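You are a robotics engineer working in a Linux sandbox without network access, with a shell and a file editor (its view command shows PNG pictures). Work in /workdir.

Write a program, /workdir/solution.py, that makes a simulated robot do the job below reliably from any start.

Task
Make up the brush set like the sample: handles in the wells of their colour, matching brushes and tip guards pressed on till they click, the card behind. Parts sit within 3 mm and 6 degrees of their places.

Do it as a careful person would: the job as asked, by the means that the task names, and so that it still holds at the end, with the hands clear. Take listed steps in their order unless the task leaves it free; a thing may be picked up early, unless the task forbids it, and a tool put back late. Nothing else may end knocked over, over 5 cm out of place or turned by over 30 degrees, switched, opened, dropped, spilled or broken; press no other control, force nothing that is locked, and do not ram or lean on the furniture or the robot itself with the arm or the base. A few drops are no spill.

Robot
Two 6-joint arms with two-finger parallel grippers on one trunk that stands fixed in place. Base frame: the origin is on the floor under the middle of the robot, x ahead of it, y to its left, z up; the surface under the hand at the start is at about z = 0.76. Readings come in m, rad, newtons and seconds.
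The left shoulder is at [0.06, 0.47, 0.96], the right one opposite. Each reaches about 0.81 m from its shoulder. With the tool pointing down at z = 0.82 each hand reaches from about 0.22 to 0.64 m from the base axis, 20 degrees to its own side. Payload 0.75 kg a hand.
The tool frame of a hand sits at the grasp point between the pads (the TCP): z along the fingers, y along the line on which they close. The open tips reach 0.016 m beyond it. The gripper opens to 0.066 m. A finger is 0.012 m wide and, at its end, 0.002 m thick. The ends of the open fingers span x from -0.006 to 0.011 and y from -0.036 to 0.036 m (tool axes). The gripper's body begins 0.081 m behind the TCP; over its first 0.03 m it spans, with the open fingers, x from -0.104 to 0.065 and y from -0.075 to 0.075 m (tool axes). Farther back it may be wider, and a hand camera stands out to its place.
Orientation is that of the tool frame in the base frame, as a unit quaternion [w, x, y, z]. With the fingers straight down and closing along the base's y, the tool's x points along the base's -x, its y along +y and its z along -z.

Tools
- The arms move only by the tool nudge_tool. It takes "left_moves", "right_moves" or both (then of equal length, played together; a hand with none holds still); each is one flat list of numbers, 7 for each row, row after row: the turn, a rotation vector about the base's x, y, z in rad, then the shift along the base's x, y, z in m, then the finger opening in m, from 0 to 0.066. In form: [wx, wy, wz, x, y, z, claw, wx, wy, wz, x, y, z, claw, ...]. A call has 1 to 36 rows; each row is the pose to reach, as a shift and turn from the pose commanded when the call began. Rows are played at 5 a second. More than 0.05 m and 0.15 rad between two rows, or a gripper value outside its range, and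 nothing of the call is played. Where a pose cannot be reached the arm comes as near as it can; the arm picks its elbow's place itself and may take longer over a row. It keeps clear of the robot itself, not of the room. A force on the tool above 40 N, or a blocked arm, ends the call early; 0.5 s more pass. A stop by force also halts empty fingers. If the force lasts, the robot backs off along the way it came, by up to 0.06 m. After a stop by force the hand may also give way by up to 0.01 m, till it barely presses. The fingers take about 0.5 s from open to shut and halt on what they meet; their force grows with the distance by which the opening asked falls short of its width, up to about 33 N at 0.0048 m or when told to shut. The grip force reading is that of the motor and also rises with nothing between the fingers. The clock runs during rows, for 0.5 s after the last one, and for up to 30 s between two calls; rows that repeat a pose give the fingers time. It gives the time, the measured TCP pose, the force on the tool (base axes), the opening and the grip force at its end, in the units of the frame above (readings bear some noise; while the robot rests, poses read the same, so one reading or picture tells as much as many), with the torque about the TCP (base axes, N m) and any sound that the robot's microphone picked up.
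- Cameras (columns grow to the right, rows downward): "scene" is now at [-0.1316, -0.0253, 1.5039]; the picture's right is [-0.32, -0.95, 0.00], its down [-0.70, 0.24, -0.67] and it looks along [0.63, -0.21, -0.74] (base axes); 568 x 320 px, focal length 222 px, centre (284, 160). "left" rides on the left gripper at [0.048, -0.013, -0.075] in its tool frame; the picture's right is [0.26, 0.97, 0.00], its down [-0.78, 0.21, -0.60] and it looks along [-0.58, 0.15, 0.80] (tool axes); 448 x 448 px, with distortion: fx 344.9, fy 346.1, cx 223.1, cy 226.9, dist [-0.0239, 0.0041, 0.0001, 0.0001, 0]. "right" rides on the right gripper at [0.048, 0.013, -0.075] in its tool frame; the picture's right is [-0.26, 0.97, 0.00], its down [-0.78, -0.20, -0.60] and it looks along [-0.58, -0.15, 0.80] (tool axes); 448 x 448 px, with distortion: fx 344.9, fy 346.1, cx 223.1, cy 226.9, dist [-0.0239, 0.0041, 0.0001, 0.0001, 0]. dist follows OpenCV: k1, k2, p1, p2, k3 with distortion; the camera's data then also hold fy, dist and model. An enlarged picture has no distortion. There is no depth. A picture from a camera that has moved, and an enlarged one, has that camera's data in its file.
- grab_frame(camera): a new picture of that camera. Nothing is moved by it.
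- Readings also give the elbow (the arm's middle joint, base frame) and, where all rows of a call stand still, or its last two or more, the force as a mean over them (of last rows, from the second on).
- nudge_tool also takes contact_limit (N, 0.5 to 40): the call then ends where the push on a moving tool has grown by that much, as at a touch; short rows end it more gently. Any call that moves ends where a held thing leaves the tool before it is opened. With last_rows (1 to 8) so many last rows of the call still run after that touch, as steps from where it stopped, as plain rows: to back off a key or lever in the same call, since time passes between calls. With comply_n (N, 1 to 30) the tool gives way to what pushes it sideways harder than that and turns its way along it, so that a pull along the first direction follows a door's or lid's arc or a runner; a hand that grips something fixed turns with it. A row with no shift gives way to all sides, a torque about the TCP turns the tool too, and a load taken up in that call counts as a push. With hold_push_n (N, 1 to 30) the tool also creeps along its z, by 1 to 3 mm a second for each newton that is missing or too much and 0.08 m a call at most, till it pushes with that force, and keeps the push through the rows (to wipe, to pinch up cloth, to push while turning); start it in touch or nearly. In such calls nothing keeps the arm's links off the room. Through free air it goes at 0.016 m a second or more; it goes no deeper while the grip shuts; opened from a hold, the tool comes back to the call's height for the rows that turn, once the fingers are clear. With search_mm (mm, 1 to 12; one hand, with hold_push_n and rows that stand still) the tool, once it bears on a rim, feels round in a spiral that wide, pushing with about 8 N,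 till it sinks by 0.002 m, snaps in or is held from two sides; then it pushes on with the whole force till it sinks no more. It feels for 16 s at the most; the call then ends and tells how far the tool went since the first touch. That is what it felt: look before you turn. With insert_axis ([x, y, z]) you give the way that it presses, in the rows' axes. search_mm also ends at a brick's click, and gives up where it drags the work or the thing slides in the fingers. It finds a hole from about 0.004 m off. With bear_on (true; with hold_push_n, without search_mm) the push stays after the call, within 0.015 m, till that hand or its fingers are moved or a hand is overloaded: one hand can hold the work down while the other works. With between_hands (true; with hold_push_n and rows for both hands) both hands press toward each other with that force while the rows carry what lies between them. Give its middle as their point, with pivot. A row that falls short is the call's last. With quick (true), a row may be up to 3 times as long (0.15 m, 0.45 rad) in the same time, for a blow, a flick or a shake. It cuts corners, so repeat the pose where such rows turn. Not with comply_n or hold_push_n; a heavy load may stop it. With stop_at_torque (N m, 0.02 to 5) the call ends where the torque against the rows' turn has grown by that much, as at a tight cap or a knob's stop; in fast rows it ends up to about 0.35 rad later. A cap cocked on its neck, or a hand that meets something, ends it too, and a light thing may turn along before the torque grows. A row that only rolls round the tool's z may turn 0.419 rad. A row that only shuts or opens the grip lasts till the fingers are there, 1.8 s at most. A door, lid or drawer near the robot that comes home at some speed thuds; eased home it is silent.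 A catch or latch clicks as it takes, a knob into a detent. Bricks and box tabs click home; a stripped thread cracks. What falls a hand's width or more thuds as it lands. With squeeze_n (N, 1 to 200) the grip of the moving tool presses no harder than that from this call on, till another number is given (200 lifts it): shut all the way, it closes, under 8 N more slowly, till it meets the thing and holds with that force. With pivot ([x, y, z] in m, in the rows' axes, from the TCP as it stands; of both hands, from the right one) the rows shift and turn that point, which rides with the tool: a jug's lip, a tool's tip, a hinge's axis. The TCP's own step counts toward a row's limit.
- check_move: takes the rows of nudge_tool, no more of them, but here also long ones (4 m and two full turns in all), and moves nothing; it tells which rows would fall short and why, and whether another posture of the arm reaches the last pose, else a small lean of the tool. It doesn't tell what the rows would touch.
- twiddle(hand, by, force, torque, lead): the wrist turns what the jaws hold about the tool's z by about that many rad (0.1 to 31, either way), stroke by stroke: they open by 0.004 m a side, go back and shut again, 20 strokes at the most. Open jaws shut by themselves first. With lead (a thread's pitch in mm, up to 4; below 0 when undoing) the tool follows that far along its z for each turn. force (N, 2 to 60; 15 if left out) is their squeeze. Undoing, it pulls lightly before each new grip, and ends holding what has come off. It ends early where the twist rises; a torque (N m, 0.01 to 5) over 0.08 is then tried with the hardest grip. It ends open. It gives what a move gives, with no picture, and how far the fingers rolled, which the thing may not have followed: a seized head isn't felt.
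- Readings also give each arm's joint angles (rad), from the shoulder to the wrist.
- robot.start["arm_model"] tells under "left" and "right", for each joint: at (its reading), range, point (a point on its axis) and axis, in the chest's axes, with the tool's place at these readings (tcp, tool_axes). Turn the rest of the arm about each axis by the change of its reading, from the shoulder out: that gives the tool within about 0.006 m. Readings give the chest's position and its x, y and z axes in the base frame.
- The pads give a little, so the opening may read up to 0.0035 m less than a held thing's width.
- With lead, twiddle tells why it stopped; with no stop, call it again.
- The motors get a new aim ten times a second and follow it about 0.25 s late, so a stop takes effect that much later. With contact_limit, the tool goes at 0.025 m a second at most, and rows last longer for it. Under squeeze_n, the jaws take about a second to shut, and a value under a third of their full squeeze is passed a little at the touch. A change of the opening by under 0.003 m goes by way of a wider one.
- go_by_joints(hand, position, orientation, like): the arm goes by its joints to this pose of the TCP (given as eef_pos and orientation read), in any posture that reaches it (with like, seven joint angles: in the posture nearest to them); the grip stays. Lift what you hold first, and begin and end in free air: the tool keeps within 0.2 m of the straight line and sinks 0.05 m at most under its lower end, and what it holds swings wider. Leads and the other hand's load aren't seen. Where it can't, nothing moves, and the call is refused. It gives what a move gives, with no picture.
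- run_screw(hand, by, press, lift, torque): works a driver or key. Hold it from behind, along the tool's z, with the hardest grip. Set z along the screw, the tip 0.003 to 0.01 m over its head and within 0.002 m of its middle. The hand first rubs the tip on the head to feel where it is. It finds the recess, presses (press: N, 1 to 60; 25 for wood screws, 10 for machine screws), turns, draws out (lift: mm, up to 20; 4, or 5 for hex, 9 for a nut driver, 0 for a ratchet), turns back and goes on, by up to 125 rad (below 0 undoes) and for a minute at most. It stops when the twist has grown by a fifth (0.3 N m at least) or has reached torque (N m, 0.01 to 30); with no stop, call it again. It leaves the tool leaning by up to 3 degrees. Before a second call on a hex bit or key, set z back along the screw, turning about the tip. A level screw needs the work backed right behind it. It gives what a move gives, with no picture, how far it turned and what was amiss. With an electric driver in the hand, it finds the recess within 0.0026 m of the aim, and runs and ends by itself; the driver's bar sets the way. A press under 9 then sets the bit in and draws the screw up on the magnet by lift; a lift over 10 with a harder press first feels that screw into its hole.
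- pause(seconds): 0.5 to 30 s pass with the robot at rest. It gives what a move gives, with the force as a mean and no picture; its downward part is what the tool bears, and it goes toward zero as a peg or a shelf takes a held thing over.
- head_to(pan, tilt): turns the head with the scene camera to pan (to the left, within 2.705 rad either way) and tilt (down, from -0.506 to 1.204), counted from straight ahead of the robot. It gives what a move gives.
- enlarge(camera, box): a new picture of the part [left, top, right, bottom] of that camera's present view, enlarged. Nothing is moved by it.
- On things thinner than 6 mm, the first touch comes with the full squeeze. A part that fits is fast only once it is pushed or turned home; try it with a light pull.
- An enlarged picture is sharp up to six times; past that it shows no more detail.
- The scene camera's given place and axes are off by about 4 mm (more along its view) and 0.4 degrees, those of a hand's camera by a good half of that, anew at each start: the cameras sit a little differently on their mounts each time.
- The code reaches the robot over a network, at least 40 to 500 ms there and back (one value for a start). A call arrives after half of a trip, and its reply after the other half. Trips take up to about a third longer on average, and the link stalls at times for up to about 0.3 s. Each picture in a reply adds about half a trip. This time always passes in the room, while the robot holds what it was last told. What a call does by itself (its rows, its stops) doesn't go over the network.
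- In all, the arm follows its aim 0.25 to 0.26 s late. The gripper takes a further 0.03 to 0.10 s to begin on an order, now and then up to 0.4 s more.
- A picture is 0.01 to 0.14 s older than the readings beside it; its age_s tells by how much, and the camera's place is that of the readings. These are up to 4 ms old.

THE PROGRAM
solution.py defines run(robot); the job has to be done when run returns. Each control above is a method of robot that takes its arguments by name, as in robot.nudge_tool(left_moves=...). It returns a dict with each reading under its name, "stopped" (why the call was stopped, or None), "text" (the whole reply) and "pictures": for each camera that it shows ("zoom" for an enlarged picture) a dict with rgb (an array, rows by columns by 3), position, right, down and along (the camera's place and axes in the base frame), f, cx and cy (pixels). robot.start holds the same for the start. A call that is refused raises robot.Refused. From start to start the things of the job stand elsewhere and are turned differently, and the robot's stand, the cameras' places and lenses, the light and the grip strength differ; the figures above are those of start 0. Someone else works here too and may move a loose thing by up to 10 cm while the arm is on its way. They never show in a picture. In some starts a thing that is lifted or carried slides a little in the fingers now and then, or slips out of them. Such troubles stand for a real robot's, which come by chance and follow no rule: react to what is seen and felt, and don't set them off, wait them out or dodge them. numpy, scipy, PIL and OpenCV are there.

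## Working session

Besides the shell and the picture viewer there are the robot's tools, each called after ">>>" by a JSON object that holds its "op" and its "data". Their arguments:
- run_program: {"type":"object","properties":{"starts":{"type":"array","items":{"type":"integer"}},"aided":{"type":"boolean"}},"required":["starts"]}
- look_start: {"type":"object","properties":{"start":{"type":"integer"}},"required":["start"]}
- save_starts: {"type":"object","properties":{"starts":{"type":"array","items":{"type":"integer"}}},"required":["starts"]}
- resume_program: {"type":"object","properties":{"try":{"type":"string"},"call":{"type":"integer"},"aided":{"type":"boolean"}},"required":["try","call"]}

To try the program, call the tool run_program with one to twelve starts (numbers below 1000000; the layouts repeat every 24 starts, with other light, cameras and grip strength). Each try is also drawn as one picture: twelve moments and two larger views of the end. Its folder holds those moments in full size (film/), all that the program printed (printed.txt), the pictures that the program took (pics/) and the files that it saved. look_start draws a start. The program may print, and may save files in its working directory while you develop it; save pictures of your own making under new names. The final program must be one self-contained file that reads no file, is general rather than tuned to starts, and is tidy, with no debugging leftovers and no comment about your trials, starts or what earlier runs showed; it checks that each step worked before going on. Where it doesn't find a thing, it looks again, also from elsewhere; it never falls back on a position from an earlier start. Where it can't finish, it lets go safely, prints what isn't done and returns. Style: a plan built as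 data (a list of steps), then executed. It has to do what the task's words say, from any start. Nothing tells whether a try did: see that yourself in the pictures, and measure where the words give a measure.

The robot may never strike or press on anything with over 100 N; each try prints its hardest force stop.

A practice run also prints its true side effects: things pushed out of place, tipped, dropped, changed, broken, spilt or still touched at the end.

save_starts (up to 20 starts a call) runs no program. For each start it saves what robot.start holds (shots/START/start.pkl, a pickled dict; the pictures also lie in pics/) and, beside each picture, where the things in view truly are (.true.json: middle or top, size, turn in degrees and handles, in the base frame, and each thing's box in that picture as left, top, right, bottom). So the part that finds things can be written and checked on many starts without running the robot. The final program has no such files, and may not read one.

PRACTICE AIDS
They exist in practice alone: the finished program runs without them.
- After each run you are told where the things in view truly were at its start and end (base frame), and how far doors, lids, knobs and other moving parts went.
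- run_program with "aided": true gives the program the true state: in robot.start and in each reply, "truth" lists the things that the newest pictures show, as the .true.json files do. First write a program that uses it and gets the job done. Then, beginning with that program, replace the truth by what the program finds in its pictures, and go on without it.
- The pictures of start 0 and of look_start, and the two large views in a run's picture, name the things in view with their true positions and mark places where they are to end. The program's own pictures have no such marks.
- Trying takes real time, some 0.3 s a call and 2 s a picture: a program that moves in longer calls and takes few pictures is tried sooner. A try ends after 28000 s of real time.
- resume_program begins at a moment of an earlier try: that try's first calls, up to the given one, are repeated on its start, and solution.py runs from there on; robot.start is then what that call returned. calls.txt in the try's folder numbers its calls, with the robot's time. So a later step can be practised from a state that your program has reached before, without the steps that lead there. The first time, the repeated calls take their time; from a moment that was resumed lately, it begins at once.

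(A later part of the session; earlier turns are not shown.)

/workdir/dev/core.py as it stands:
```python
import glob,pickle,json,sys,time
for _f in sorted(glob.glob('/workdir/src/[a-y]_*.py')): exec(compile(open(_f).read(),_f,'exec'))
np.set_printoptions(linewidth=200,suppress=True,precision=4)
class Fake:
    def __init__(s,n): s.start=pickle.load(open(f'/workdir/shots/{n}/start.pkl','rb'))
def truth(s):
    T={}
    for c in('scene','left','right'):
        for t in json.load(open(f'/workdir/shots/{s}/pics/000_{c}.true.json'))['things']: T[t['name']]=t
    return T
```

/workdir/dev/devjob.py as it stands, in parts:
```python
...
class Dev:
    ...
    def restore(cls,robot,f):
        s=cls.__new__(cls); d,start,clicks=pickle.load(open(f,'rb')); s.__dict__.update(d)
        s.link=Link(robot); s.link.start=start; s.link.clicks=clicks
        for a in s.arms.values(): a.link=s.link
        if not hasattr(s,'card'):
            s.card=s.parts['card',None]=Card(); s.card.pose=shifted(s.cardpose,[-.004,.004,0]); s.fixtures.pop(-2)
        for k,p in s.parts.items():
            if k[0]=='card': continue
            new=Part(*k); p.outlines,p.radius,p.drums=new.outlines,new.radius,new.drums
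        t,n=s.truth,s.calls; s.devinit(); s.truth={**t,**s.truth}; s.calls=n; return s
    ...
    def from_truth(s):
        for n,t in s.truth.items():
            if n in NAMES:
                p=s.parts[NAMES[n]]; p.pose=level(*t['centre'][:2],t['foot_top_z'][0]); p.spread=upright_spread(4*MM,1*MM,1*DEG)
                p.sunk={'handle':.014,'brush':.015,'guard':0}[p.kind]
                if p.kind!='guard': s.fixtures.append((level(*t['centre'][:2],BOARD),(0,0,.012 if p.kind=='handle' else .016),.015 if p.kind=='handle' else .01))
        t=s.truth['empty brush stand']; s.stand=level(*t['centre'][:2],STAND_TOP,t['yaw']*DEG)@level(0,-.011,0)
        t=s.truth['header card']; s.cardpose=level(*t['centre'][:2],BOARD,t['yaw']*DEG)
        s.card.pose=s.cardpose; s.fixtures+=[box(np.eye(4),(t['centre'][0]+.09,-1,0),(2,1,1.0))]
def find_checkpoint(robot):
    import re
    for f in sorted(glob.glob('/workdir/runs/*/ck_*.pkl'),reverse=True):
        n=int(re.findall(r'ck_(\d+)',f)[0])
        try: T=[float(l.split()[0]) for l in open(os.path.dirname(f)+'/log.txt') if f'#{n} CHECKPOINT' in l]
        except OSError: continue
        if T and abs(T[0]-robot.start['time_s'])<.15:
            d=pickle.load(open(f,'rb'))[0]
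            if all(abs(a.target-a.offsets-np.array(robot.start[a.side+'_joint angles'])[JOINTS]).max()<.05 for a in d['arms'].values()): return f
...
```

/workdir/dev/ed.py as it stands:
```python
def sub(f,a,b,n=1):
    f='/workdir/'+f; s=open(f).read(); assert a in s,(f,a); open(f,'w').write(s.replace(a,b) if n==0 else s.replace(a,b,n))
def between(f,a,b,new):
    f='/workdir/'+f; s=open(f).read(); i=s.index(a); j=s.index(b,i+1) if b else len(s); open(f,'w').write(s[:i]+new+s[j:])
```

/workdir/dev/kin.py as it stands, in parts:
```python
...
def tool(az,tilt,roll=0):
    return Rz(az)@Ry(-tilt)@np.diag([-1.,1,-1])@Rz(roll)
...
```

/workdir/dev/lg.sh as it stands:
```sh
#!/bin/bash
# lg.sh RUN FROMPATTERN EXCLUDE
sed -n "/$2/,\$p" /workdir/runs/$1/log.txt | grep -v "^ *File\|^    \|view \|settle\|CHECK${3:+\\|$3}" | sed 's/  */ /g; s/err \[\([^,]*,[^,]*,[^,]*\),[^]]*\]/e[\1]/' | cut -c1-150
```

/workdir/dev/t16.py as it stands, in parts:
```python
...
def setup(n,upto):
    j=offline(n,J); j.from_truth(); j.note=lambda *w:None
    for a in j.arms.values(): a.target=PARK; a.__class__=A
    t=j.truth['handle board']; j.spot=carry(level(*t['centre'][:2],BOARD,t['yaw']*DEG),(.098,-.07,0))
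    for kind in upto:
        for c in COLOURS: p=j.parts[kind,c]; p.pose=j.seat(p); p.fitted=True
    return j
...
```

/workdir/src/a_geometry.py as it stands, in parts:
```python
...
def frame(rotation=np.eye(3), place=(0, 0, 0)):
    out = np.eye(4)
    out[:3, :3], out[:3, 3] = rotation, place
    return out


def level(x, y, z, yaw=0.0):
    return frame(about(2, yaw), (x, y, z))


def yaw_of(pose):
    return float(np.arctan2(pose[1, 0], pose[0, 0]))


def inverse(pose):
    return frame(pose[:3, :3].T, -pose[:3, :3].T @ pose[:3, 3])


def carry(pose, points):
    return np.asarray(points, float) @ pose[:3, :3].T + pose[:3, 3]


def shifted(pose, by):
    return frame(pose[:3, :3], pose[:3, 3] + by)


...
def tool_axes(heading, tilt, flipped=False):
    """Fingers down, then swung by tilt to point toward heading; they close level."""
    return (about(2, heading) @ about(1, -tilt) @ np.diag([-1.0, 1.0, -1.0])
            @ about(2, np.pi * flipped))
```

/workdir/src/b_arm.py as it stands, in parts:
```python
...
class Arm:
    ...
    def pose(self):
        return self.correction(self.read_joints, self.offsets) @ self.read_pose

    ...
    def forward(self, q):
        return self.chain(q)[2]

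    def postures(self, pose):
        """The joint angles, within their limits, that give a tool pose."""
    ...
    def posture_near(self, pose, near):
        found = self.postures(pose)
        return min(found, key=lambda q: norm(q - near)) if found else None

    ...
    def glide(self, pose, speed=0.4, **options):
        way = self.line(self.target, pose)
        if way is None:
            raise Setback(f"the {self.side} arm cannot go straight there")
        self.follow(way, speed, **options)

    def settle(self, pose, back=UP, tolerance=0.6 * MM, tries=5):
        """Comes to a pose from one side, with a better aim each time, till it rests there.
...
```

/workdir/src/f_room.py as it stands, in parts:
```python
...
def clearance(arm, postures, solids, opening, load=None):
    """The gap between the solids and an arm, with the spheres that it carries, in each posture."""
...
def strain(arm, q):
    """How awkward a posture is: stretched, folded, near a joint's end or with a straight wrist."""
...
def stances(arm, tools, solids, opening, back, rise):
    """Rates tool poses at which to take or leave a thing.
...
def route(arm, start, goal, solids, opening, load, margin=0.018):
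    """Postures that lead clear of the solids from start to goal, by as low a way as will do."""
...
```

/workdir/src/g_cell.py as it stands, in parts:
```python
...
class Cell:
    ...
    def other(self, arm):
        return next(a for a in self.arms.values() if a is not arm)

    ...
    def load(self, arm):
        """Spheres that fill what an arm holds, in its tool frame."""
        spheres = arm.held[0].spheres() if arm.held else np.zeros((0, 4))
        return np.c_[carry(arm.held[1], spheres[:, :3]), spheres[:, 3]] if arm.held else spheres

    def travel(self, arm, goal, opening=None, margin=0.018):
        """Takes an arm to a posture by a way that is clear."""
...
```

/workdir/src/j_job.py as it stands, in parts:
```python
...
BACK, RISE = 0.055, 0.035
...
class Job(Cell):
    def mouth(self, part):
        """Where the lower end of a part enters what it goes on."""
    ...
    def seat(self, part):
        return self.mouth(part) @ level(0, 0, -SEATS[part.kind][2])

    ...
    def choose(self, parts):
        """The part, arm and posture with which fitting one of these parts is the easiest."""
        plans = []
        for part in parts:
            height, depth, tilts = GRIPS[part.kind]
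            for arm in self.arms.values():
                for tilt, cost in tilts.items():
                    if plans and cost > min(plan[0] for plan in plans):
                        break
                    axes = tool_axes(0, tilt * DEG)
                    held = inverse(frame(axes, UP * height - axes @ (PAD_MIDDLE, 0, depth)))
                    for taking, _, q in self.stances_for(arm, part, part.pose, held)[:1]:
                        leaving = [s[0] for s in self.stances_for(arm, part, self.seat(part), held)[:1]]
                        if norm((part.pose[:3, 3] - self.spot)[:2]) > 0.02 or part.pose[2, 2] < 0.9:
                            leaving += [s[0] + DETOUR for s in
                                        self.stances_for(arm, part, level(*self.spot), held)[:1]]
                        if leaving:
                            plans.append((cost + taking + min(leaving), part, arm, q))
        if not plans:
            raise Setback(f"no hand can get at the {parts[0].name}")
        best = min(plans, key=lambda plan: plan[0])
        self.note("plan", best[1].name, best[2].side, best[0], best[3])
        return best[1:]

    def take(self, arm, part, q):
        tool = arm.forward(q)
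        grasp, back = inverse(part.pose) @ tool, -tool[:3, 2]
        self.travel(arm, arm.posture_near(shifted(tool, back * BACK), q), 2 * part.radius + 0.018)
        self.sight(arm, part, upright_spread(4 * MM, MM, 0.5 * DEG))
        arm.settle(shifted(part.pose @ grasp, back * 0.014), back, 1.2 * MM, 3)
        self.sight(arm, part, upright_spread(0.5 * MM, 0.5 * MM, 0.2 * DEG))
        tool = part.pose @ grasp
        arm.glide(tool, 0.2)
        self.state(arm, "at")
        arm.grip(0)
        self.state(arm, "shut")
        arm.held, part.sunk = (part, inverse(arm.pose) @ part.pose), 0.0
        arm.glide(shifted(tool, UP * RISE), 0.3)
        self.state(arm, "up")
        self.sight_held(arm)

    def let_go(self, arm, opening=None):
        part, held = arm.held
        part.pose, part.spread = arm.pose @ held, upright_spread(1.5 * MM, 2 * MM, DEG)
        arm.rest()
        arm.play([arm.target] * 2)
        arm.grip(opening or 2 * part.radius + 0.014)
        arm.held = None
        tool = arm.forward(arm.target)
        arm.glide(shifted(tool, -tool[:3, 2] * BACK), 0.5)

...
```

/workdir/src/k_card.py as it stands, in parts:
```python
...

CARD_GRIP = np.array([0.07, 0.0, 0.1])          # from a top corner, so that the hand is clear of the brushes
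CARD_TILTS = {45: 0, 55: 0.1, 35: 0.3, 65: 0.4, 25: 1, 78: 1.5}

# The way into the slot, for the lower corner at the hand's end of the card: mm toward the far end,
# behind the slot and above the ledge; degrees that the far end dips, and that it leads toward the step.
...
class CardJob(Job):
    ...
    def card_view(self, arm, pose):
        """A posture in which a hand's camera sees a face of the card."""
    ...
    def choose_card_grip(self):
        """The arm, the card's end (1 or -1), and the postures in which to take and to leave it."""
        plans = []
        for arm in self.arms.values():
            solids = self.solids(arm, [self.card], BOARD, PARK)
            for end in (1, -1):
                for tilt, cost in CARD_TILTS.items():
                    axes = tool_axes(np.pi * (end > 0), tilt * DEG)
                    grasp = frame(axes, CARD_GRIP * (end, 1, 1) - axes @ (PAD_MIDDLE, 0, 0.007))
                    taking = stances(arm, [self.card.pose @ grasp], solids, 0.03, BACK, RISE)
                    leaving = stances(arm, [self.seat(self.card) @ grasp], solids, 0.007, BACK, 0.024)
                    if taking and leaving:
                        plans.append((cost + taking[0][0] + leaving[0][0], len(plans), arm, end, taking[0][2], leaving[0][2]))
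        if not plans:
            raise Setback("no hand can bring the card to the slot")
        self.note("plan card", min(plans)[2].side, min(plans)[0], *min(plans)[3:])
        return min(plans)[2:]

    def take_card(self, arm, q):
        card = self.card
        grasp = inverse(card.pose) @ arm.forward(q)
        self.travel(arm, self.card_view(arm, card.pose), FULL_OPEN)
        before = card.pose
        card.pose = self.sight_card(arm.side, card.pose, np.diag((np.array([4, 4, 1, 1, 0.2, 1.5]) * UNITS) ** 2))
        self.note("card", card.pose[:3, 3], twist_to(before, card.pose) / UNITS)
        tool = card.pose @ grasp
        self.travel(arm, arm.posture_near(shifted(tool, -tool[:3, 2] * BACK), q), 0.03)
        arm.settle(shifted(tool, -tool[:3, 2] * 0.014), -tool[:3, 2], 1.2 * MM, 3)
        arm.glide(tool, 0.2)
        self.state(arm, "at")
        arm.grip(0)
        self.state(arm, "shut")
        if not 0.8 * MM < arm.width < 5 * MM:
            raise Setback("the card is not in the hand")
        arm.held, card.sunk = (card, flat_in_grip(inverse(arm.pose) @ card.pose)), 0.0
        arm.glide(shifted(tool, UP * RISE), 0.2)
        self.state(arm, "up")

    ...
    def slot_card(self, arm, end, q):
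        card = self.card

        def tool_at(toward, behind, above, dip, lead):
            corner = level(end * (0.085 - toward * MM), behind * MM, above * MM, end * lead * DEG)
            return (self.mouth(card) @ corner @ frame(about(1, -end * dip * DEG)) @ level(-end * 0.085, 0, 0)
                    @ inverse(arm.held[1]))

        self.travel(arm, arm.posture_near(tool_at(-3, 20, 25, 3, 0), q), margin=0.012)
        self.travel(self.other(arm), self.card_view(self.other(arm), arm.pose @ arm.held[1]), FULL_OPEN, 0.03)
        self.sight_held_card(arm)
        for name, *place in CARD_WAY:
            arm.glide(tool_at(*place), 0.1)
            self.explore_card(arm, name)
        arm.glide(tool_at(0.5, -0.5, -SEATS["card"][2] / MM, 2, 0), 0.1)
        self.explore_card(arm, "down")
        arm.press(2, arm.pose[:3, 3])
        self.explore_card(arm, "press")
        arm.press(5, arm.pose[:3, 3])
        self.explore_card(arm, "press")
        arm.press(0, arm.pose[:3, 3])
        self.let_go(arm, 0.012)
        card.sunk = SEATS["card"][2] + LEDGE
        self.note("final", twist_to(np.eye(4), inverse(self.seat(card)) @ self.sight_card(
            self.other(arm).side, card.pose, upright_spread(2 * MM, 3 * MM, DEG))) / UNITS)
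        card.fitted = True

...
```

View /workdir/v.png

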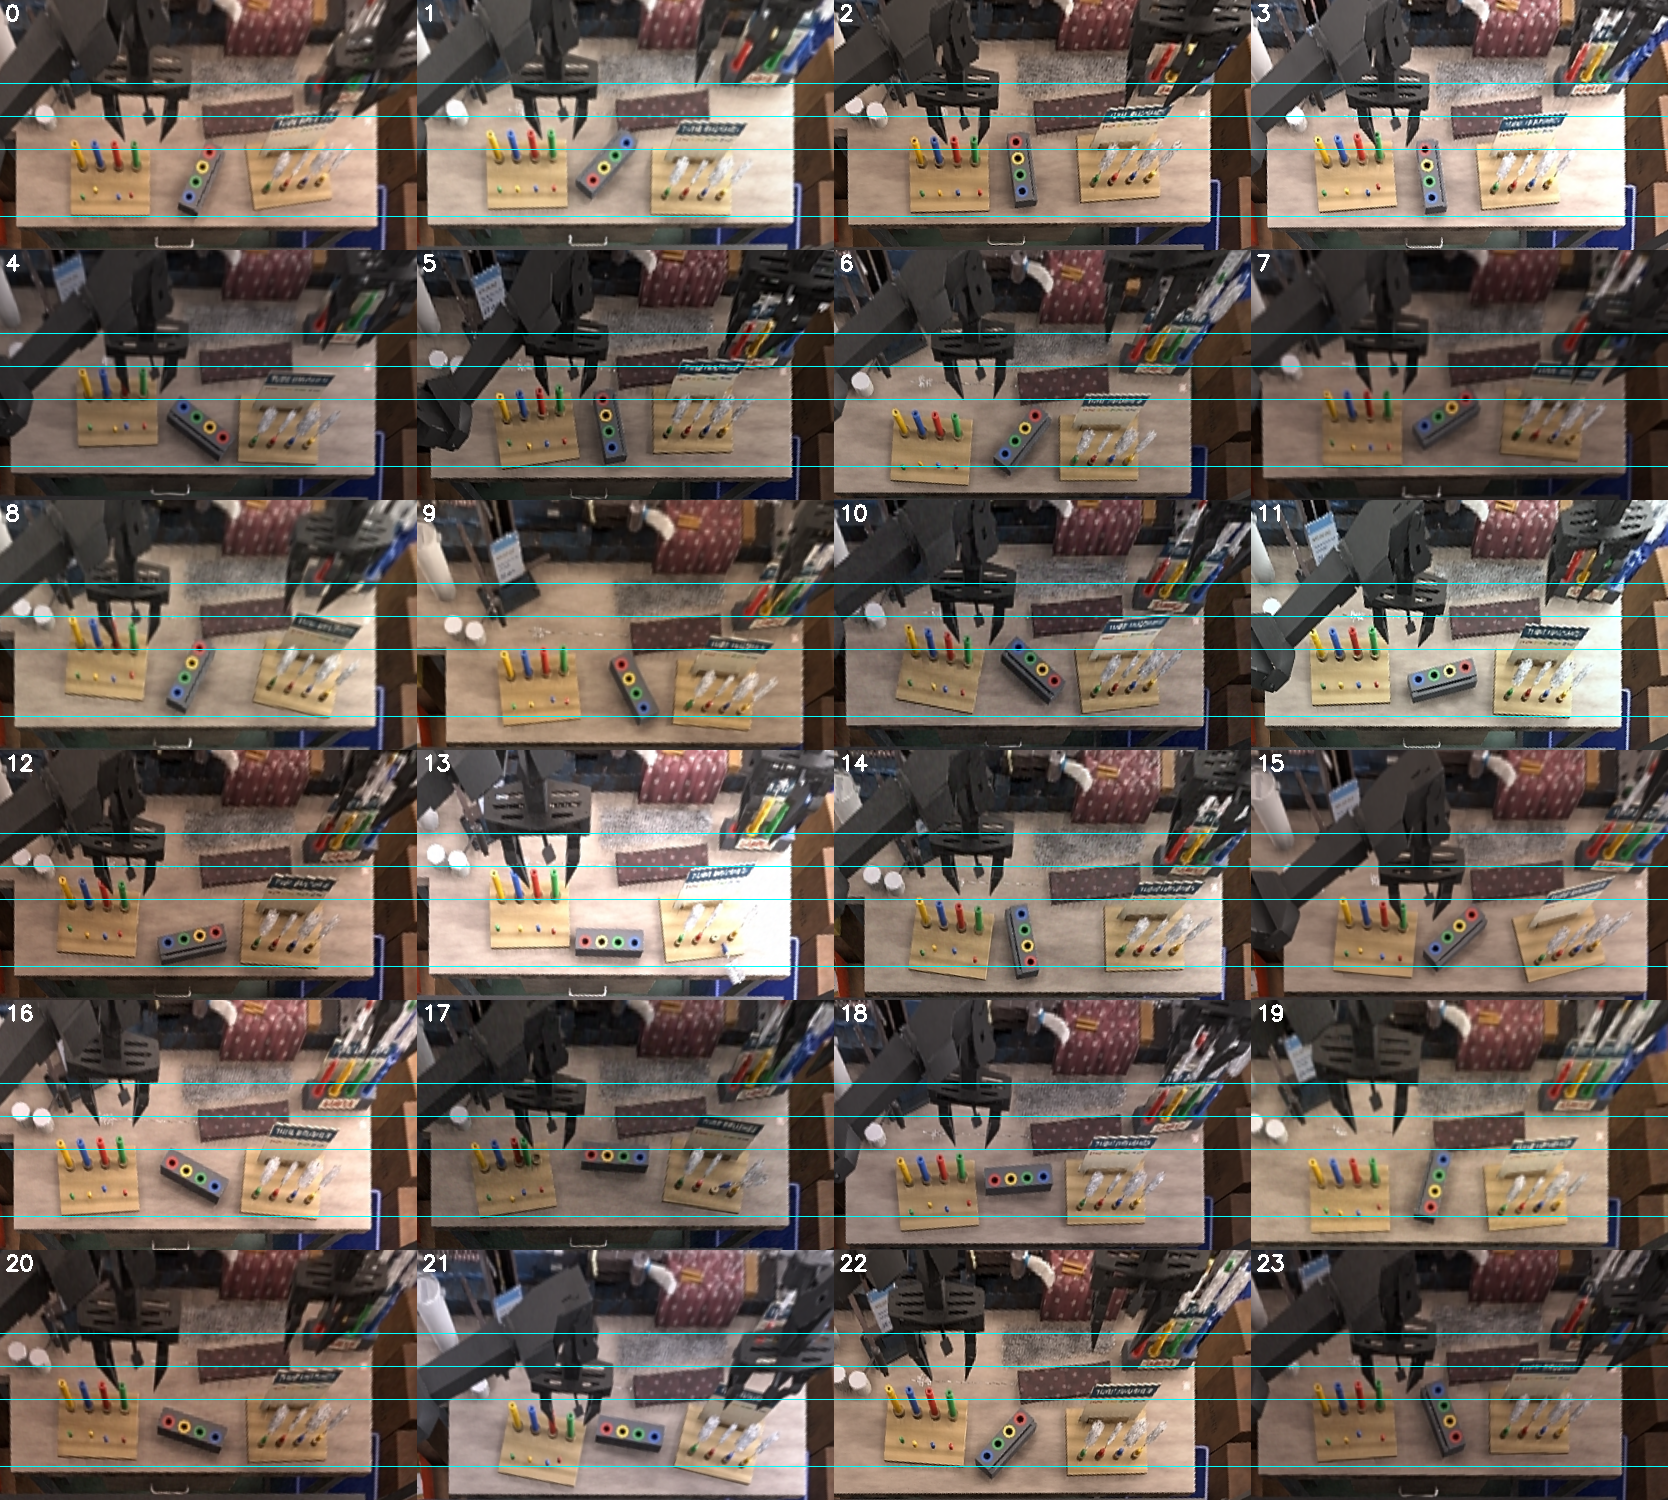

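```bash
cd /workdir/dev; python3 - <<'EOF'
from ed import *
sub('dev/devjob.py',"s.fixtures+=[box(np.eye(4),(t['centre'][0]+.09,-1,0),(2,1,1.0))]","s.fixtures+=[box(np.eye(4),(t['centre'][0]+.125,-1,0),(2,1,1.0))]")
sub('dev/t16.py',"t=j.truth['handle board']; j.spot=carry(level(*t['centre'][:2],BOARD,t['yaw']*DEG),(.098,-.07,0))","t=j.truth.get('handle board'); j.spot=carry(level(*t['centre'][:2],BOARD,t['yaw']*DEG),(.098,-.07,0)) if t else np.array([.33,0,BOARD])")
EOF
cat > t17.py <<'EOF'
from t16 import *
def why(arm,tool,solids,opening,back,rise):
    ps=arm.postures(tool); out=[]
    for q in ps:
        way=[q]+[arm.posture_near(shifted(tool,by*sh),q) for by in(-tool[:3,2]*back,UP*rise) for sh in(.5,1)]
        if any(p is None for p in way): continue
        if not all(np.abs(p-q).max()<1 and abs(p[4])>.25 for p in way): continue
        out.append((clearance(arm,way,solids[1:],opening).min()/MM,max(strain(arm,p) for p in way)))
    return max(out,key=lambda o:min(o[0],10)-o[1]) if out else None
for n in map(int,sys.argv[1:]):
    j=setup(n,('handle','brush','guard')); res=[]
    for arm in j.arms.values():
        solids=j.solids(arm,[j.card],BOARD,PARK)
        for end in(1,-1):
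          for gx,gz in((.074,.102),(.074,.085),(.074,.07)):
            for tilt in(25,35,45,55,65,78,90):
                axes=tool_axes(np.pi*(end>0),tilt*DEG); grasp=frame(axes,np.array([gx*end,0,gz])-axes@(PAD_MIDDLE,0,.007))
                if gz<.1 and tilt<55: continue
                a=why(arm,j.card.pose@grasp,solids,.02,.04,.025); b=a and why(arm,j.seat(j.card)@grasp,solids,.007,.04,.024)
                if a and b: res.append((min(a[0],b[0],8)-a[1]-b[1],arm.side[0],end,gz,tilt,'%.0f/%.1f %.0f/%.1f'%(*a,*b)))
    res.sort(reverse=True)
    print(n,'yaw %.0f'%(yaw_of(j.stand)/DEG),[r[1:] for r in res[:3]])
EOF
python3 t17.py $(seq 0 23)
```

```text
0 yaw 155 [('r', -1, 0.102, 35, '27/0.3 7/1.6'), ('r', 1, 0.102, 78, '18/0.4 4/0.5'), ('r', 1, 0.07, 65, '20/0.4 4/0.4')]
1 yaw -42 [('r', -1, 0.102, 25, '1/0.3 1/0.6'), ('r', -1, 0.102, 35, '-15/0.3 7/0.9'), ('r', -1, 0.102, 45, '-20/0.3 11/1.3')]
2 yaw -173 [('r', 1, 0.07, 65, '33/0.4 8/0.2'), ('r', 1, 0.102, 90, '32/0.8 5/0.2'), ('r', 1, 0.102, 78, '32/0.4 4/0.2')]
3 yaw -172 [('r', 1, 0.07, 65, '30/0.4 7/0.2'), ('r', 1, 0.102, 78, '29/0.4 4/0.2'), ('r', 1, 0.07, 55, '31/0.3 4/0.3')]
4 yaw 53 [('r', -1, 0.102, 55, '6/0.3 13/0.8'), ('r', -1, 0.102, 25, '42/0.3 1/0.4'), ('r', -1, 0.085, 55, '-4/0.3 13/0.4')]
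5 yaw -170 [('r', 1, 0.07, 65, '43/0.4 8/0.2'), ('r', 1, 0.102, 78, '43/0.4 4/0.2'), ('r', 1, 0.102, 90, '43/0.5 4/0.1')]
6 yaw 142 [('r', 1, 0.07, 55, '47/0.4 4/0.3'), ('r', 1, 0.102, 65, '47/0.4 3/0.4'), ('r', 1, 0.085, 65, '47/0.4 3/0.4')]
7 yaw 123 [('r', -1, 0.102, 45, '16/0.3 11/0.3'), ('r', -1, 0.102, 35, '31/0.3 7/0.2'), ('r', 1, 0.07, 55, '63/0.4 4/2.4')]
8 yaw 153 [('r', 1, 0.07, 65, '81/0.4 8/0.4'), ('r', -1, 0.102, 35, '15/0.3 7/3.0'), ('r', 1, 0.102, 78, '83/0.4 4/0.4')]
9 yaw -153 [('r', 1, 0.07, 55, '60/0.4 4/0.4'), ('r', 1, 0.102, 65, '61/0.4 3/1.3'), ('r', 1, 0.085, 65, '61/0.4 3/1.3')]
10 yaw 47 [('r', -1, 0.102, 25, '40/0.2 1/0.3'), ('r', -1, 0.102, 55, '-13/0.3 13/1.1'), ('r', -1, 0.085, 55, '-27/0.3 13/0.6')]
11 yaw 105 [('r', -1, 0.102, 45, '11/0.3 11/0.3'), ('r', -1, 0.102, 35, '18/0.3 7/0.2'), ('r', -1, 0.102, 55, '1/0.3 13/0.4')]
12 yaw 102 [('r', -1, 0.102, 45, '20/0.3 11/0.3'), ('r', -1, 0.102, 55, '10/0.3 13/0.4'), ('r', -1, 0.085, 55, '10/0.3 13/0.4')]
13 yaw -91 [('r', 1, 0.07, 78, '25/0.4 12/0.2'), ('r', 1, 0.07, 65, '26/0.4 8/0.3'), ('r', 1, 0.085, 90, '25/1.0 6/0.2')]
14 yaw 11 [('r', -1, 0.102, 45, '49/0.3 11/0.3'), ('r', -1, 0.102, 65, '29/0.4 14/0.3'), ('r', -1, 0.07, 55, '50/0.4 9/0.3')]
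15 yaw 133 [('r', -1, 0.102, 45, '37/0.3 11/0.3'), ('r', -1, 0.102, 35, '53/0.3 7/0.3'), ('r', 1, 0.07, 55, '3/0.4 4/0.3')]
16 yaw -119 [('r', 1, 0.07, 78, '62/0.4 12/0.1'), ('r', 1, 0.07, 65, '61/0.4 8/0.1'), ('r', 1, 0.085, 90, '62/0.5 5/0.1')]
17 yaw -93 [('r', 1, 0.07, 90, '52/0.5 13/0.2'), ('r', 1, 0.07, 78, '60/0.4 12/0.3'), ('r', 1, 0.07, 65, '68/0.4 8/0.4')]
18 yaw -86 [('r', 1, 0.07, 90, '43/0.5 13/0.2'), ('r', 1, 0.07, 78, '43/0.5 12/0.3'), ('r', 1, 0.07, 65, '43/0.4 8/0.3')]
19 yaw -15 [('r', -1, 0.102, 45, '20/0.3 11/0.3'), ('r', -1, 0.102, 35, '31/0.3 7/0.2'), ('r', -1, 0.102, 25, '45/0.3 1/0.2')]
20 yaw -108 [('r', 1, 0.07, 78, '40/0.4 12/0.1'), ('r', 1, 0.07, 65, '40/0.4 8/0.2'), ('r', 1, 0.085, 90, '40/0.5 5/0.1')]
21 yaw -99 [('r', 1, 0.07, 78, '86/0.5 12/0.3'), ('r', 1, 0.07, 90, '86/0.5 9/0.2'), ('r', 1, 0.07, 65, '84/0.4 8/0.3')]
22 yaw 138 [('r', -1, 0.102, 45, '21/0.3 11/0.3'), ('r', -1, 0.102, 35, '49/0.3 7/0.2'), ('r', 1, 0.07, 55, '44/0.4 4/1.7')]
23 yaw 21 [('r', -1, 0.102, 45, '32/0.3 11/0.7'), ('r', -1, 0.102, 35, '47/0.3 7/0.4'), ('r', -1, 0.102, 25, '47/0.2 1/0.1')]
```

```bash
cd /workdir/dev; sed -i 's/solids,.02,.04,.025); b=a and why(arm,j.seat(j.card)@grasp,solids,.007,.04,.024)/solids,.02,.001,.04); b=a and why(arm,j.seat(j.card)@grasp,solids,.005,.025,.02)/; s/for tilt in(25,35,45,55,65,78,90)/for tilt in(25,30,35,45,55,65,78,90)/' t17.py; python3 t17.py 0 1 4 6 9 10 11
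```

```text
0 yaw 155 [('r', -1, 0.102, 35, '39/0.3 8/1.1'), ('r', 1, 0.07, 55, '26/0.3 5/0.4'), ('r', 1, 0.102, 78, '24/0.4 5/0.4')]
1 yaw -42 [('r', -1, 0.102, 30, '7/0.3 5/0.5'), ('r', -1, 0.102, 35, '3/0.3 8/0.7'), ('r', -1, 0.102, 25, '12/0.3 2/0.5')]
4 yaw 53 [('r', -1, 0.102, 55, '12/0.3 14/0.7'), ('r', -1, 0.102, 30, '43/0.3 5/1.2'), ('r', -1, 0.085, 55, '4/0.3 14/0.3')]
6 yaw 142 [('r', -1, 0.102, 35, '10/0.3 8/0.3'), ('r', 1, 0.07, 55, '47/0.4 5/0.3'), ('r', 1, 0.085, 65, '47/0.4 5/0.4')]
9 yaw -153 [('r', 1, 0.07, 55, '60/0.4 5/0.1'), ('r', 1, 0.085, 65, '61/0.4 5/0.6'), ('r', 1, 0.102, 78, '62/0.4 5/1.5')]
10 yaw 47 [('r', -1, 0.102, 30, '50/0.3 5/1.2'), ('r', -1, 0.102, 25, '54/0.2 2/0.3'), ('r', -1, 0.102, 55, '-13/0.3 14/1.0')]
11 yaw 105 [('r', -1, 0.102, 35, '32/0.3 8/0.2'), ('r', -1, 0.102, 45, '11/0.3 12/0.3'), ('r', -1, 0.102, 30, '39/0.3 5/0.2')]
```

```bash
cd /workdir/dev; python3 - <<'EOF'
from ed import *
between('src/k_card.py','CARD_GRIP =','# The way into','''# The card is taken near an end, clear of the brushes: at these heights, with these tilts of the fingers.
CARD_GRIP_X = 0.074
CARD_GRIPS = [(0.102, tilt) for tilt in (25, 30, 35, 45, 55)] + [(0.07, tilt) for tilt in (55, 65, 78)]

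''')
between('src/k_card.py','                for tilt, cost in CARD_TILTS','        if not plans:','''                for height, tilt in CARD_GRIPS:
                    axes = tool_axes(np.pi * (end > 0), tilt * DEG)
                    grasp = frame(axes, (CARD_GRIP_X * end, 0, height) - axes @ (PAD_MIDDLE, 0, 0.007))
                    taking = stances(arm, [self.card.pose @ grasp], solids, 0.02, 0, 0.04)
                    leaving = stances(arm, [self.seat(self.card) @ grasp], solids, 0.004, RISE, 0.02)
                    if taking and leaving:
                        plans.append((taking[0][0] + leaving[0][0], len(plans), arm, end, taking[0][2], leaving[0][2]))
''')
between('src/k_card.py',"        self.travel(arm, arm.posture_near(shifted(tool, -tool[:3, 2] * BACK), q), 0.03)","        arm.glide(tool, 0.2)",'''        above = card.HIGH[2] - grasp[2, 3] + 0.022
        self.travel(arm, arm.posture_near(shifted(tool, UP * above), q), 0.02)
        arm.settle(shifted(tool, UP * 0.012), UP, 1.2 * MM, 3)
''')
sub('src/k_card.py',"self.let_go(arm, 0.012)","self.let_go(arm, 0.012, RISE)")
sub('src/j_job.py',"def let_go(self, arm, opening=None):","def let_go(self, arm, opening=None, back=BACK):")
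sub('src/j_job.py',"arm.glide(shifted(tool, -tool[:3, 2] * BACK), 0.5)","arm.glide(shifted(tool, -tool[:3, 2] * back), 0.5)")
sub('dev/devjob.py',"s.card.pose=shifted(s.cardpose,[-.004,.004,0]); s.fixtures.pop(-2)","s.card.pose=shifted(s.cardpose,[-.004,.004,0]); s.fixtures.pop(-2); s.fixtures[-1]=box(np.eye(4),(s.cardpose[0,3]+.125,-1,0),(2,1,1.0))")
EOF
cat > t17.py <<'EOF'
from t16 import *
for n in map(int,sys.argv[1:]):
    j=setup(n,('handle','brush','guard')); t0=time.time()
    try: a,e,q0,q1=j.choose_card_grip()
    except Setback as e: print(n,e); continue
    g=inverse(j.card.pose)@a.forward(q0)
    v=j.card_view(a,j.card.pose); r=[route(a,PARK,v,j.solids(a),FULL_OPEN,None)]
    over=a.posture_near(shifted(a.forward(q0),UP*(.137-g[2,3])),q0); r.append(route(a,v,over,j.solids(a),.066,None))
    a.held=(j.card,inverse(g)); up=a.posture_near(shifted(a.forward(q0),UP*RISE),q0)
    hov=a.posture_near(j.mouth(j.card)@level(0,.02,.025)@g,q1); r.append(route(a,up,hov,j.solids(a),.004,j.load(a),.012)); a.target=hov
    w=j.other(a)
    try: v2=j.card_view(w,a.pose@a.held[1]); r.append(route(w,PARK,v2,j.solids(w),FULL_OPEN,None,.03)); eye=(w.forward(v2)@w.mount)[:3,3]; loc=carry(inverse(j.mouth(j.card)),eye)
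    except Setback as x: loc=x
    print(n,a.side,e,'%.0f'%(np.arccos(-g[2,2])/DEG),[x and len(x) for x in r],loc,'%.1fs'%(time.time()-t0))
EOF
python3 t17.py $(seq 0 23)
```

```text
0 right -1 35 [1, 3, 10, 1] [ 0.0562 -0.2497  0.2037] 5.1s
1 right -1 30 [1, 2, 7, 2] [-0.1711  0.236   0.2037] 2.1s
2 right 1 65 [1, 3, 6, 1] [-0.0771 -0.2445  0.2037] 3.5s
3 right 1 65 [1, 1, 7, 1] [-0.0794 -0.2438  0.2037] 3.2s
4 right -1 55 [1, 2, 9, 1] [0.1731 0.2612 0.1283] 4.0s
5 right 1 65 [1, 2, 7, 1] [-0.0945 -0.2388  0.2037] 3.2s
6 right 1 55 [1, 1, 9, 2] [ 0.0638 -0.248   0.2037] 4.2s
7 right -1 45 [1, 3, 7, 1] [0.209  0.2308 0.1283] 4.1s
8 right 1 65 [1, 3, 8, 1] [ 0.0789 -0.2662  0.1283] 3.7s
9 right 1 55 [1, 1, 4, 1] [ 0.0942 -0.2615  0.1283] 2.0s
10 right -1 30 [1, 2, 9, 1] [0.1792 0.2567 0.1283] 4.2s
11 right -1 35 [1, 3, 8, 1] [0.1835 0.2533 0.1283] 5.1s
12 right -1 55 [1, 2, 8, 1] [0.185  0.2522 0.1283] 5.4s
13 right 1 78 [1, 4, 11, 1] [-0.134  -0.2207  0.2037] 6.2s
14 right -1 55 [1, 2, 6, 1] [-0.0729  0.2438  0.271 ] 3.5s
15 right -1 45 [1, 2, 7, 2] [0.2546 0.1726 0.1283] 4.5s
16 right 1 78 [1, 4, 14, 1] [-0.1699 -0.1969  0.2037] 7.1s
17 right 1 78 [1, 4, 12, 1] [-0.1392 -0.2178  0.2037] 6.2s
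18 right 1 78 [1, 4, None, 1] [-0.1357 -0.2198  0.2037] 5.7s
19 right -1 45 [1, 3, 10, 1] [-0.0705  0.2446  0.271 ] 2.4s
20 right 1 78 [1, 4, 12, 1] [-0.1798 -0.1887  0.2037] 6.7s
21 right 1 78 [1, 4, 14, 1] [-0.18   -0.1886  0.2037] 7.7s
22 right -1 45 [1, 3, 7, 2] [0.2332 0.2037 0.1283] 4.5s
23 right -1 45 [1, 3, 2, 3] [0.1856 0.2517 0.1283] 3.2s
```

>>> {"op": "resume_program", "data": {"try": "013_start5", "call": 256, "aided": true}}

```text
start 5: the program crashed; ended at 388 s after 0 calls; force stops 0; side effects: none; picture: runs/014_start5/film.png
truly, at the start (base frame, m): empty brush stand middle [0.421, -0.129, 0.778], turned -170.0 degrees; red handle middle [0.467, 0.075, 0.809], turned -82.0 degrees; yellow handle middle [0.452, 0.182, 0.809], turned -82.0 degrees; green handle middle [0.474, 0.022, 0.809], turned -82.0 degrees; blue handle middle [0.459, 0.129, 0.809], turned -82.0 degrees; header card middle [0.511, -0.381, 0.826], turned -89.0 degrees; thin nylon brush middle [0.401, -0.355, 0.837], turned -89.0 degrees; red tip guard middle [0.38, 0.009, 0.777], turned -82.0 degrees; slim nylon brush middle [0.402, -0.463, 0.837], turned -89.0 degrees; yellow tip guard middle [0.365, 0.116, 0.777], turned -82.0 degrees; medium nylon brush middle [0.401, -0.301, 0.837], turned -89.0 degrees; green tip guard middle [0.376, 0.175, 0.777], turned 27.0 degrees; thick nylon brush middle [0.402, -0.409, 0.837], turned -89.0 degrees; blue tip guard middle [0.373, 0.062, 0.777], turned -82.0 degrees; handle board middle [0.418, 0.096, 0.77], turned -82.0 degrees; brush board middle [0.452, -0.382, 0.772], turned -89.0 degrees
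truly, at the end (base frame, m): empty brush stand middle [0.421, -0.129, 0.778], turned -170.0 degrees; red handle middle [0.49, -0.104, 0.808], turned -120.0 degrees; yellow handle middle [0.442, -0.113, 0.808], turned -151.0 degrees; green handle middle [0.395, -0.122, 0.808], turned -50.0 degrees; blue handle middle [0.348, -0.131, 0.808], turned -161.0 degrees; header card middle [0.515, -0.379, 0.826], turned -90.0 degrees; thin nylon brush middle [0.49, -0.104, 0.901], turned -19.0 degrees; red tip guard middle [0.376, 0.01, 0.777], turned -81.0 degrees; slim nylon brush middle [0.442, -0.113, 0.901], turned -18.0 degrees; yellow tip guard middle [0.359, 0.116, 0.777], turned -81.0 degrees; medium nylon brush middle [0.395, -0.122, 0.901], turned -19.0 degrees; green tip guard middle [0.37, 0.175, 0.777], turned 28.0 degrees; thick nylon brush middle [0.348, -0.131, 0.901], turned -48.0 degrees; blue tip guard middle [0.368, 0.063, 0.777], turned -81.0 degrees; bench drawer middle [0.408, -0.07, 0.669], slid to 0.0 (shut 0.0, open 0.25); brush board middle [0.455, -0.379, 0.772], turned -90.0 degrees
truly, parts that move: bench drawer slides from 0 (shut) to 250 (open) mm: 0 at the start, 0 to 0 on the way, 0 at the end
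Traceback (most recent call last):
  File "solution.py", line 3, in run
    def run(robot): go(robot)
                    ~~^^^^^^^
  File "/workdir/dev/ex3.py", line 20, in go
    if robot.start['time_s']>1: j=J.restore(robot,find_checkpoint(robot))
                                  ~~~~~~~~~^^^^^^^^^^^^^^^^^^^^^^^^^^^^^^
  File "/workdir/dev/devjob.py", line 47, in restore
    s=cls.__new__(cls); d,start,clicks=pickle.load(open(f,'rb')); s.__dict__.update(d)
                                                   ~~~~^^^^^^^^
TypeError: expected str, bytes or os.PathLike object, not NoneType
```

```bash
cd /workdir; ls runs/013_start5/*.pkl; grep CHECK runs/013_start5/log.txt; sed -n '250,260p' runs/013_start5/calls.txt | cut -c1-120; head -3 runs/013_start5/calls.txt | cut -c1-200; ls runs/014_start5
```

```text
runs/013_start5/ck_169.pkl
runs/013_start5/ck_204.pkl
runs/013_start5/ck_231.pkl
runs/013_start5/ck_256.pkl
runs/013_start5/ck_303.pkl
runs/013_start5/ck_329.pkl
runs/013_start5/ck_360.pkl
 259.9 #169 CHECKPOINT brush
 310.4 #204 CHECKPOINT brush
 352.3 #231 CHECKPOINT brush
 387.6 #256 CHECKPOINT brush
 444.7 #303 CHECKPOINT guard
 485.1 #329 CHECKPOINT guard
 530.9 #360 CHECKPOINT guard
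250 381.7 s nudge_tool
251 382.8 s nudge_tool
252 383.8 s nudge_tool
253 384.8 s nudge_tool
254 386.2 s nudge_tool
255 387.6 s nudge_tool
256 387.8 s enlarge
257 397.0 s nudge_tool
258 397.1 s enlarge
259 398.4 s nudge_tool
260 400.2 s nudge_tool
1 1.9 s go_by_joints
2 4.4 s go_by_joints
3 5.6 s head_to
calls.txt
film
film.png
pics
printed.txt
solution.py
```

```bash
cd /workdir/dev; python3 - <<'EOF'
from ed import *
sub('dev/devjob.py',"abs(T[0]-robot.start['time_s'])<.15","abs(T[0]-robot.start['time_s'])<.9")
EOF
```

```text
(no output)
```

>>> {"op": "resume_program", "data": {"try": "013_start5", "call": 256, "aided": true}}

```text
start 5: the program ran to its end; ended at 646 s after 167 calls; force stops 0; side effects: none; picture: runs/015_start5/film.png
truly, at the start (base frame, m): empty brush stand middle [0.421, -0.129, 0.778], turned -170.0 degrees; red handle middle [0.467, 0.075, 0.809], turned -82.0 degrees; yellow handle middle [0.452, 0.182, 0.809], turned -82.0 degrees; green handle middle [0.474, 0.022, 0.809], turned -82.0 degrees; blue handle middle [0.459, 0.129, 0.809], turned -82.0 degrees; header card middle [0.511, -0.381, 0.826], turned -89.0 degrees; thin nylon brush middle [0.401, -0.355, 0.837], turned -89.0 degrees; red tip guard middle [0.38, 0.009, 0.777], turned -82.0 degrees; slim nylon brush middle [0.402, -0.463, 0.837], turned -89.0 degrees; yellow tip guard middle [0.365, 0.116, 0.777], turned -82.0 degrees; medium nylon brush middle [0.401, -0.301, 0.837], turned -89.0 degrees; green tip guard middle [0.376, 0.175, 0.777], turned 27.0 degrees; thick nylon brush middle [0.402, -0.409, 0.837], turned -89.0 degrees; blue tip guard middle [0.373, 0.062, 0.777], turned -82.0 degrees; handle board middle [0.418, 0.096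, 0.77], turned -82.0 degrees; brush board middle [0.452, -0.382, 0.772], turned -89.0 degrees
truly, at the end (base frame, m): empty brush stand middle [0.421, -0.129, 0.778], turned -169.0 degrees; red handle middle [0.49, -0.104, 0.808], turned -120.0 degrees; yellow handle middle [0.443, -0.113, 0.808], turned -151.0 degrees; green handle middle [0.395, -0.122, 0.808], turned -50.0 degrees; blue handle middle [0.348, -0.131, 0.808], turned -161.0 degrees; header card middle [0.424, -0.149, 0.825], turned -169.0 degrees; thin nylon brush middle [0.49, -0.104, 0.901], turned -18.0 degrees; slim nylon brush middle [0.443, -0.113, 0.901], turned -18.0 degrees; medium nylon brush middle [0.395, -0.122, 0.901], turned -18.0 degrees; thick nylon brush middle [0.348, -0.131, 0.901], turned -48.0 degrees; handle board middle [0.412, 0.096, 0.77], turned -81.0 degrees; bench drawer middle [0.408, -0.07, 0.669], slid to 0.0 (shut 0.0, open 0.25); brush board middle [0.454, -0.379, 0.772], turned -90.0 degrees; half-bald tube brush middle [0.61, 0.015, 0.768], turned -90.0 degrees; dotted arm cloth middle [0.61, -0.292, 0.766], its own corners [[0.547, -0.159, 0.763], [0.575, -0.431, 0.763], [0.58, -0.432, 0.769], [0.553, -0.161, 0.769]], 53% lying open; black feeder lever middle [0.671, 0.264, 0.831], turned to -0.0 degrees (shut 0.0, open 8.0)
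truly, parts that move: bench drawer slides from 0 (shut) to 250 (open) mm: 0 at the start, 0 to 0 on the way, 0 at the end; black feeder lever turns from 0 (shut) to 8 (open) degrees: -0 at the start, -0 to -0 on the way, -0 at the end
aise Setback("the card is not where it should be")
core.Setback: the card is not where it should be
```

```bash
cd /workdir; dev/lg.sh 015_start5 "plan" "  at \|shut\|  up " | head -130
```

```text
 387.8 #256 plan blue guard right 0.2897 [1.0,0.8,1.3,0.0,0.5,-0.0]
 398.6 #258 sight blue guard [0.3618,0.0663,0.7705] [-11.2,4.3,1.5,-1.0,0.7,-0.1]
 401.8 #261 sight blue guard [0.3616,0.0660,0.7707] [-0.2,-0.3,0.2,-0.2,0.2,0.0]
 406.1 #265 held blue guard [-0.1,-0.7,0.2,0.0,-0.5,0.0] 0.0114
 410.0 #267 held blue guard [0.1,-0.3,0.4,0.1,-0.1,-0.1] 0.0114
 415.6 #270 watch [10.0,-0.7] beside 1.114 surprise -1.386 [-1.4,0.1]
 422.1 #273 watch [2.6,9.7] beside -0.9316 surprise -0.8284 [-1.4,-0.7]
 424.3 #274 over e[0.4,-0.0,-0.0] w11.4 F [0.4,1.0,3.3] off [-0.9,-0.7,4.0]
 424.3 #274 sigma [3.2,3.8]
 424.3 #277 watch [2.6,9.7] beside 0.3255 surprise -0.09846 [-1.4,-0.8]
 426.4 #278 enter e[0.2,-0.2,-0.6] w11.4 F [0.8,1.1,2.3] off [-1.2,-0.9,-4.6]
 427.4 #279 down e[0.7,0.4,1.8] w11.4 F [0.0,1.4,4.3] off [-0.7,-0.2,-6.2]
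 428.4 #280 > nudge_tool None heard: snap
 428.4 #280 press 3 e[0.3,1.1,0.5] w11.4 F [-1.2,-0.7,7.0] off [-1.1,0.6,-7.4]
 433.2 #285 sight blue guard [0.3434,-0.1270,0.9612] [-0.7,-0.3,0.6,-0.6,0.2,0.0]
 433.2 #285 fitted blue guard [-1.4,-0.2,1.3,-0.5,0.1,-50.1]
 433.2 #285 plan yellow guard right 0.3513 [1.1,1.0,1.0,-0.0,0.6,0.1]
 444.8 #288 sight yellow guard [0.3538,0.1201,0.7701] [-11.2,4.1,1.1,-0.5,0.3,-0.1]
 448.0 #291 sight yellow guard [0.3533,0.1197,0.7702] [-0.4,-0.4,0.1,-0.3,0.1,0.0]
 452.6 #295 held yellow guard [0.1,-1.2,-0.1,-0.0,0.3,0.0] 0.0112
 456.4 #297 held yellow guard [0.7,-0.3,0.3,-0.1,1.3,0.1] 0.0112
 461.9 #300 watch [9.9,-1.1] beside 0.7282 surprise -0.9483 [-0.9,0.1]
 469.9 #303 watch [3.0,9.6] beside -0.7997 surprise -1.644 [-1.1,-1.5]
 472.1 #304 over e[0.3,0.5,0.5] w11.4 F [0.8,0.1,3.2] off [-0.7,-1.0,4.5]
 472.1 #304 sigma [3.2,3.8]
 472.1 #307 watch [2.9,9.6] beside 0.9633 surprise -0.2757 [-1.1,-1.7]
 474.2 #308 enter e[0.1,0.4,0.5] w11.4 F [0.7,1.3,2.1] off [-0.9,-1.1,-3.4]
 475.3 #309 enter e[0.3,0.5,1.4] w11.4 F [0.7,0.2,3.6] off [-0.7,-1.0,-5.5]
 476.3 #310 > nudge_tool None heard: snap
 476.3 #310 press 3 e[0.2,1.0,-0.1] w11.4 F [0.5,1.3,8.1] off [-0.9,-0.5,-7.1]
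 481.1 #315 sight yellow guard [0.4370,-0.1086,0.9614] [-0.7,-1.5,1.0,0.2,0.7,-0.0]
 481.1 #315 fitted yellow guard [-1.4,-1.5,2.0,0.4,0.1,-99.8]
 481.1 #315 plan red guard right 0.6517 [1.0,0.8,1.3,-0.2,0.8,0.7]
 491.5 #318 sight red guard [0.3704,0.0137,0.7701] [-9.6,4.7,1.1,-0.2,0.8,-0.0]
 494.7 #321 sight red guard [0.3701,0.0137,0.7705] [-0.3,-0.0,0.4,-0.3,0.4,-0.1]
 498.9 #325 held red guard [-0.1,0.3,-0.2,0.2,0.2,-0.1] 0.011
 502.5 #327 held red guard [-0.2,-0.1,-0.2,-0.1,-0.2,0.0] 0.011
 508.0 #330 watch [10.0,-0.4] beside 2.173 surprise -1.233 [-1.2,0.1]
 516.6 #333 watch [2.4,9.7] beside 3.488 surprise -2.317 [-1.3,-2.3]
 520.7 #335 over e[0.5,-0.1,0.8] w11.0 F [2.2,0.8,3.3] off [-0.7,-2.3,4.8]
 520.7 #335 sigma [3.2,3.9]
 520.7 #338 watch [2.4,9.7] beside 0.4783 surprise -0.3639 [-1.3,-2.4]
 522.7 #339 enter e[0.5,0.1,1.0] w11.0 F [1.0,1.7,2.7] off [-0.8,-2.1,-3.0]
 523.7 #340 > nudge_tool None heard: snap
 523.7 #340 enter e[0.5,0.5,0.3] w11.0 F [3.1,3.6,5.7] off [-0.8,-1.6,-6.7]
 528.3 #345 sight red guard [0.4846,-0.0996,0.9619] [-0.6,-1.0,0.1,0.4,0.3,-0.0]
 528.3 #345 fitted red guard [-1.4,-2.4,1.3,0.7,-0.5,-70.1]
 528.3 #345 plan green guard left 3.635 [0.6,0.5,2.4,-0.7,-0.6,0.3]
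 538.2 #348 sight green guard [0.3652,0.1809,0.7674] [-10.8,5.9,-1.6,0.1,-0.1,0.0]
 543.2 #352 sight green guard [0.3647,0.1823,0.7684] [-0.6,1.4,1.0,-0.2,-0.2,-0.1]
 548.1 #356 held green guard [-0.2,-0.5,-0.1,0.1,0.1,-0.1] 0.0116
 553.0 #358 held green guard [0.1,0.6,0.3,-0.4,-0.1,0.4] 0.0116
 559.2 #361 watch [-9.6,-2.9] beside 4.954 surprise -2.685 [2.5,0.8]
 565.4 #364 watch [-6.0,8.0] beside 0.7429 surprise 0.3034 [2.4,1.1]
 567.6 #365 over e[0.1,0.6,1.3] w11.6 F [-1.5,2.3,1.3] off [2.5,1.6,5.3]
 567.6 #365 sigma [3.0,4.3]
 567.6 #368 watch [-6.0,8.0] beside 0.49 surprise -0.08031 [2.4,1.0]
 569.6 #369 enter e[0.3,-0.5,2.3] w11.6 F [0.8,-1.2,2.8] off [2.8,0.5,-1.6]
 570.9 #370 enter e[0.2,0.1,1.5] w11.6 F [1.7,-1.8,3.4] off [2.7,1.1,-5.5]
 572.0 #371 > nudge_tool None heard: snap
 572.0 #371 press 3 e[0.8,1.4,-1.1] w11.6 F [-5.3,6.0,4.4] off [3.3,2.5,-8.1]
 576.8 #376 sight green guard [0.3926,-0.1130,0.9608] [-2.0,-0.2,1.4,-0.2,0.1,-0.0]
 576.8 #376 fitted green guard [1.8,2.4,1.5,0.8,-0.9,-90.0]
 576.8 #376 plan card right 4.056 1 [-0.4,0.8,1.5,1.0,1.5,-2.4] [1.2,0.4,2.3,1.2,-1.0,-0.4]
 587.5 #379 card [0.5100,-0.3759,0.7680] [3.0,1.1,-1.0,-0.4,-0.0,-0.0]
 618.6 #388 card seen [-5.0,-0.3,-0.1,1.5,0.5,0.4] off seat [-0.4,20.9,34.6,1.8,-2.8,0.3]
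 620.9 #389 above the ledge e[-1.2,-1.3,-3.7] w1.9 F [-1.2,-5.6,1.9] off [-3.7,-6.8,13.4]
 620.9 #390 card seen [-0.6,-0.8,0.1,0.6,0.1,-0.3] off seat [4.3,5.1,31.5,0.9,-3.2,0.6]
 624.0 #392 far corner on the ledge e[-0.3,0.6,0.1] w1.9 F [-0.4,0.5,3.3] off [-2.2,-4.6,-0.5]
 624.0 #393 card seen [-2.3,-1.4,1.3,1.0,1.5,0.0] off seat [0.7,2.8,18.9,1.3,-1.3,1.1]
 626.2 #395 against the step e[1.5,-2.8,-0.6] w1.9 F [-0.6,-5.3,3.3] off [-1.9,-1.0,-1.5]
 626.2 #396 card seen [-2.8,-1.5,2.1,0.8,1.9,-0.3] off seat [-0.7,-0.9,18.6,1.2,-1.1,0.3]
 628.6 #398 far corner in the slot e[-0.3,-2.0,-1.8] w1.9 F [-1.1,-1.2,-5.6] off [-4.4,0.0,-6.5]
 628.6 #399 card seen [-4.8,-1.9,4.3,0.7,3.4,-0.0] off seat [-0.5,-2.7,15.8,0.9,-1.8,0.6]
 630.6 #401 far corner at the slot's end e[-1.2,-1.3,-4.3] w1.9 F [-2.6,-5.2,2.6] off [-1.8,0.8,-9.5]
 630.6 #402 card seen [-3.4,-1.7,4.1,0.7,3.4,-0.1] off seat [-1.8,-2.7,12.6,0.7,-2.3,0.3]
 633.6 #404 near corner in the slot e[-0.6,-0.2,-2.2] w1.9 F [0.8,0.5,2.6] off [-0.3,0.4,-13.2]
 633.6 #405 card seen [-5.2,-1.5,4.5,0.7,3.3,-0.2] off seat [-5.0,-2.0,9.3,1.0,0.0,-0.2]
 636.4 #407 down e[-0.3,-0.1,-2.4] w1.9 F [0.3,1.2,2.6] off [-0.7,0.1,-24.2]
 636.4 #408 card seen [-3.7,0.1,4.1,0.8,3.5,0.3] off seat [-3.0,-0.2,-2.1,0.8,0.9,0.2]
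 638.3 #410 press e[-1.0,-0.7,-3.2] w1.9 F [1.5,3.3,2.4] off [-1.2,-0.0,-24.8]
 638.3 #411 card seen [-5.7,-2.0,4.0,-0.3,3.5,0.9] off seat [-4.4,-2.2,-2.7,-0.4,1.1,0.9]
 640.1 #413 press e[-0.9,-1.2,-4.3] w1.9 F [3.7,2.1,4.2] off [-1.1,-0.7,-25.8]
 640.1 #414 card seen [-6.0,-1.5,4.4,0.1,3.6,0.7] off seat [-4.7,-1.0,-3.5,-0.2,1.2,0.5]
 645.5 #420 Traceback (most recent call last):
core.Setback: the card is not where it should be
```

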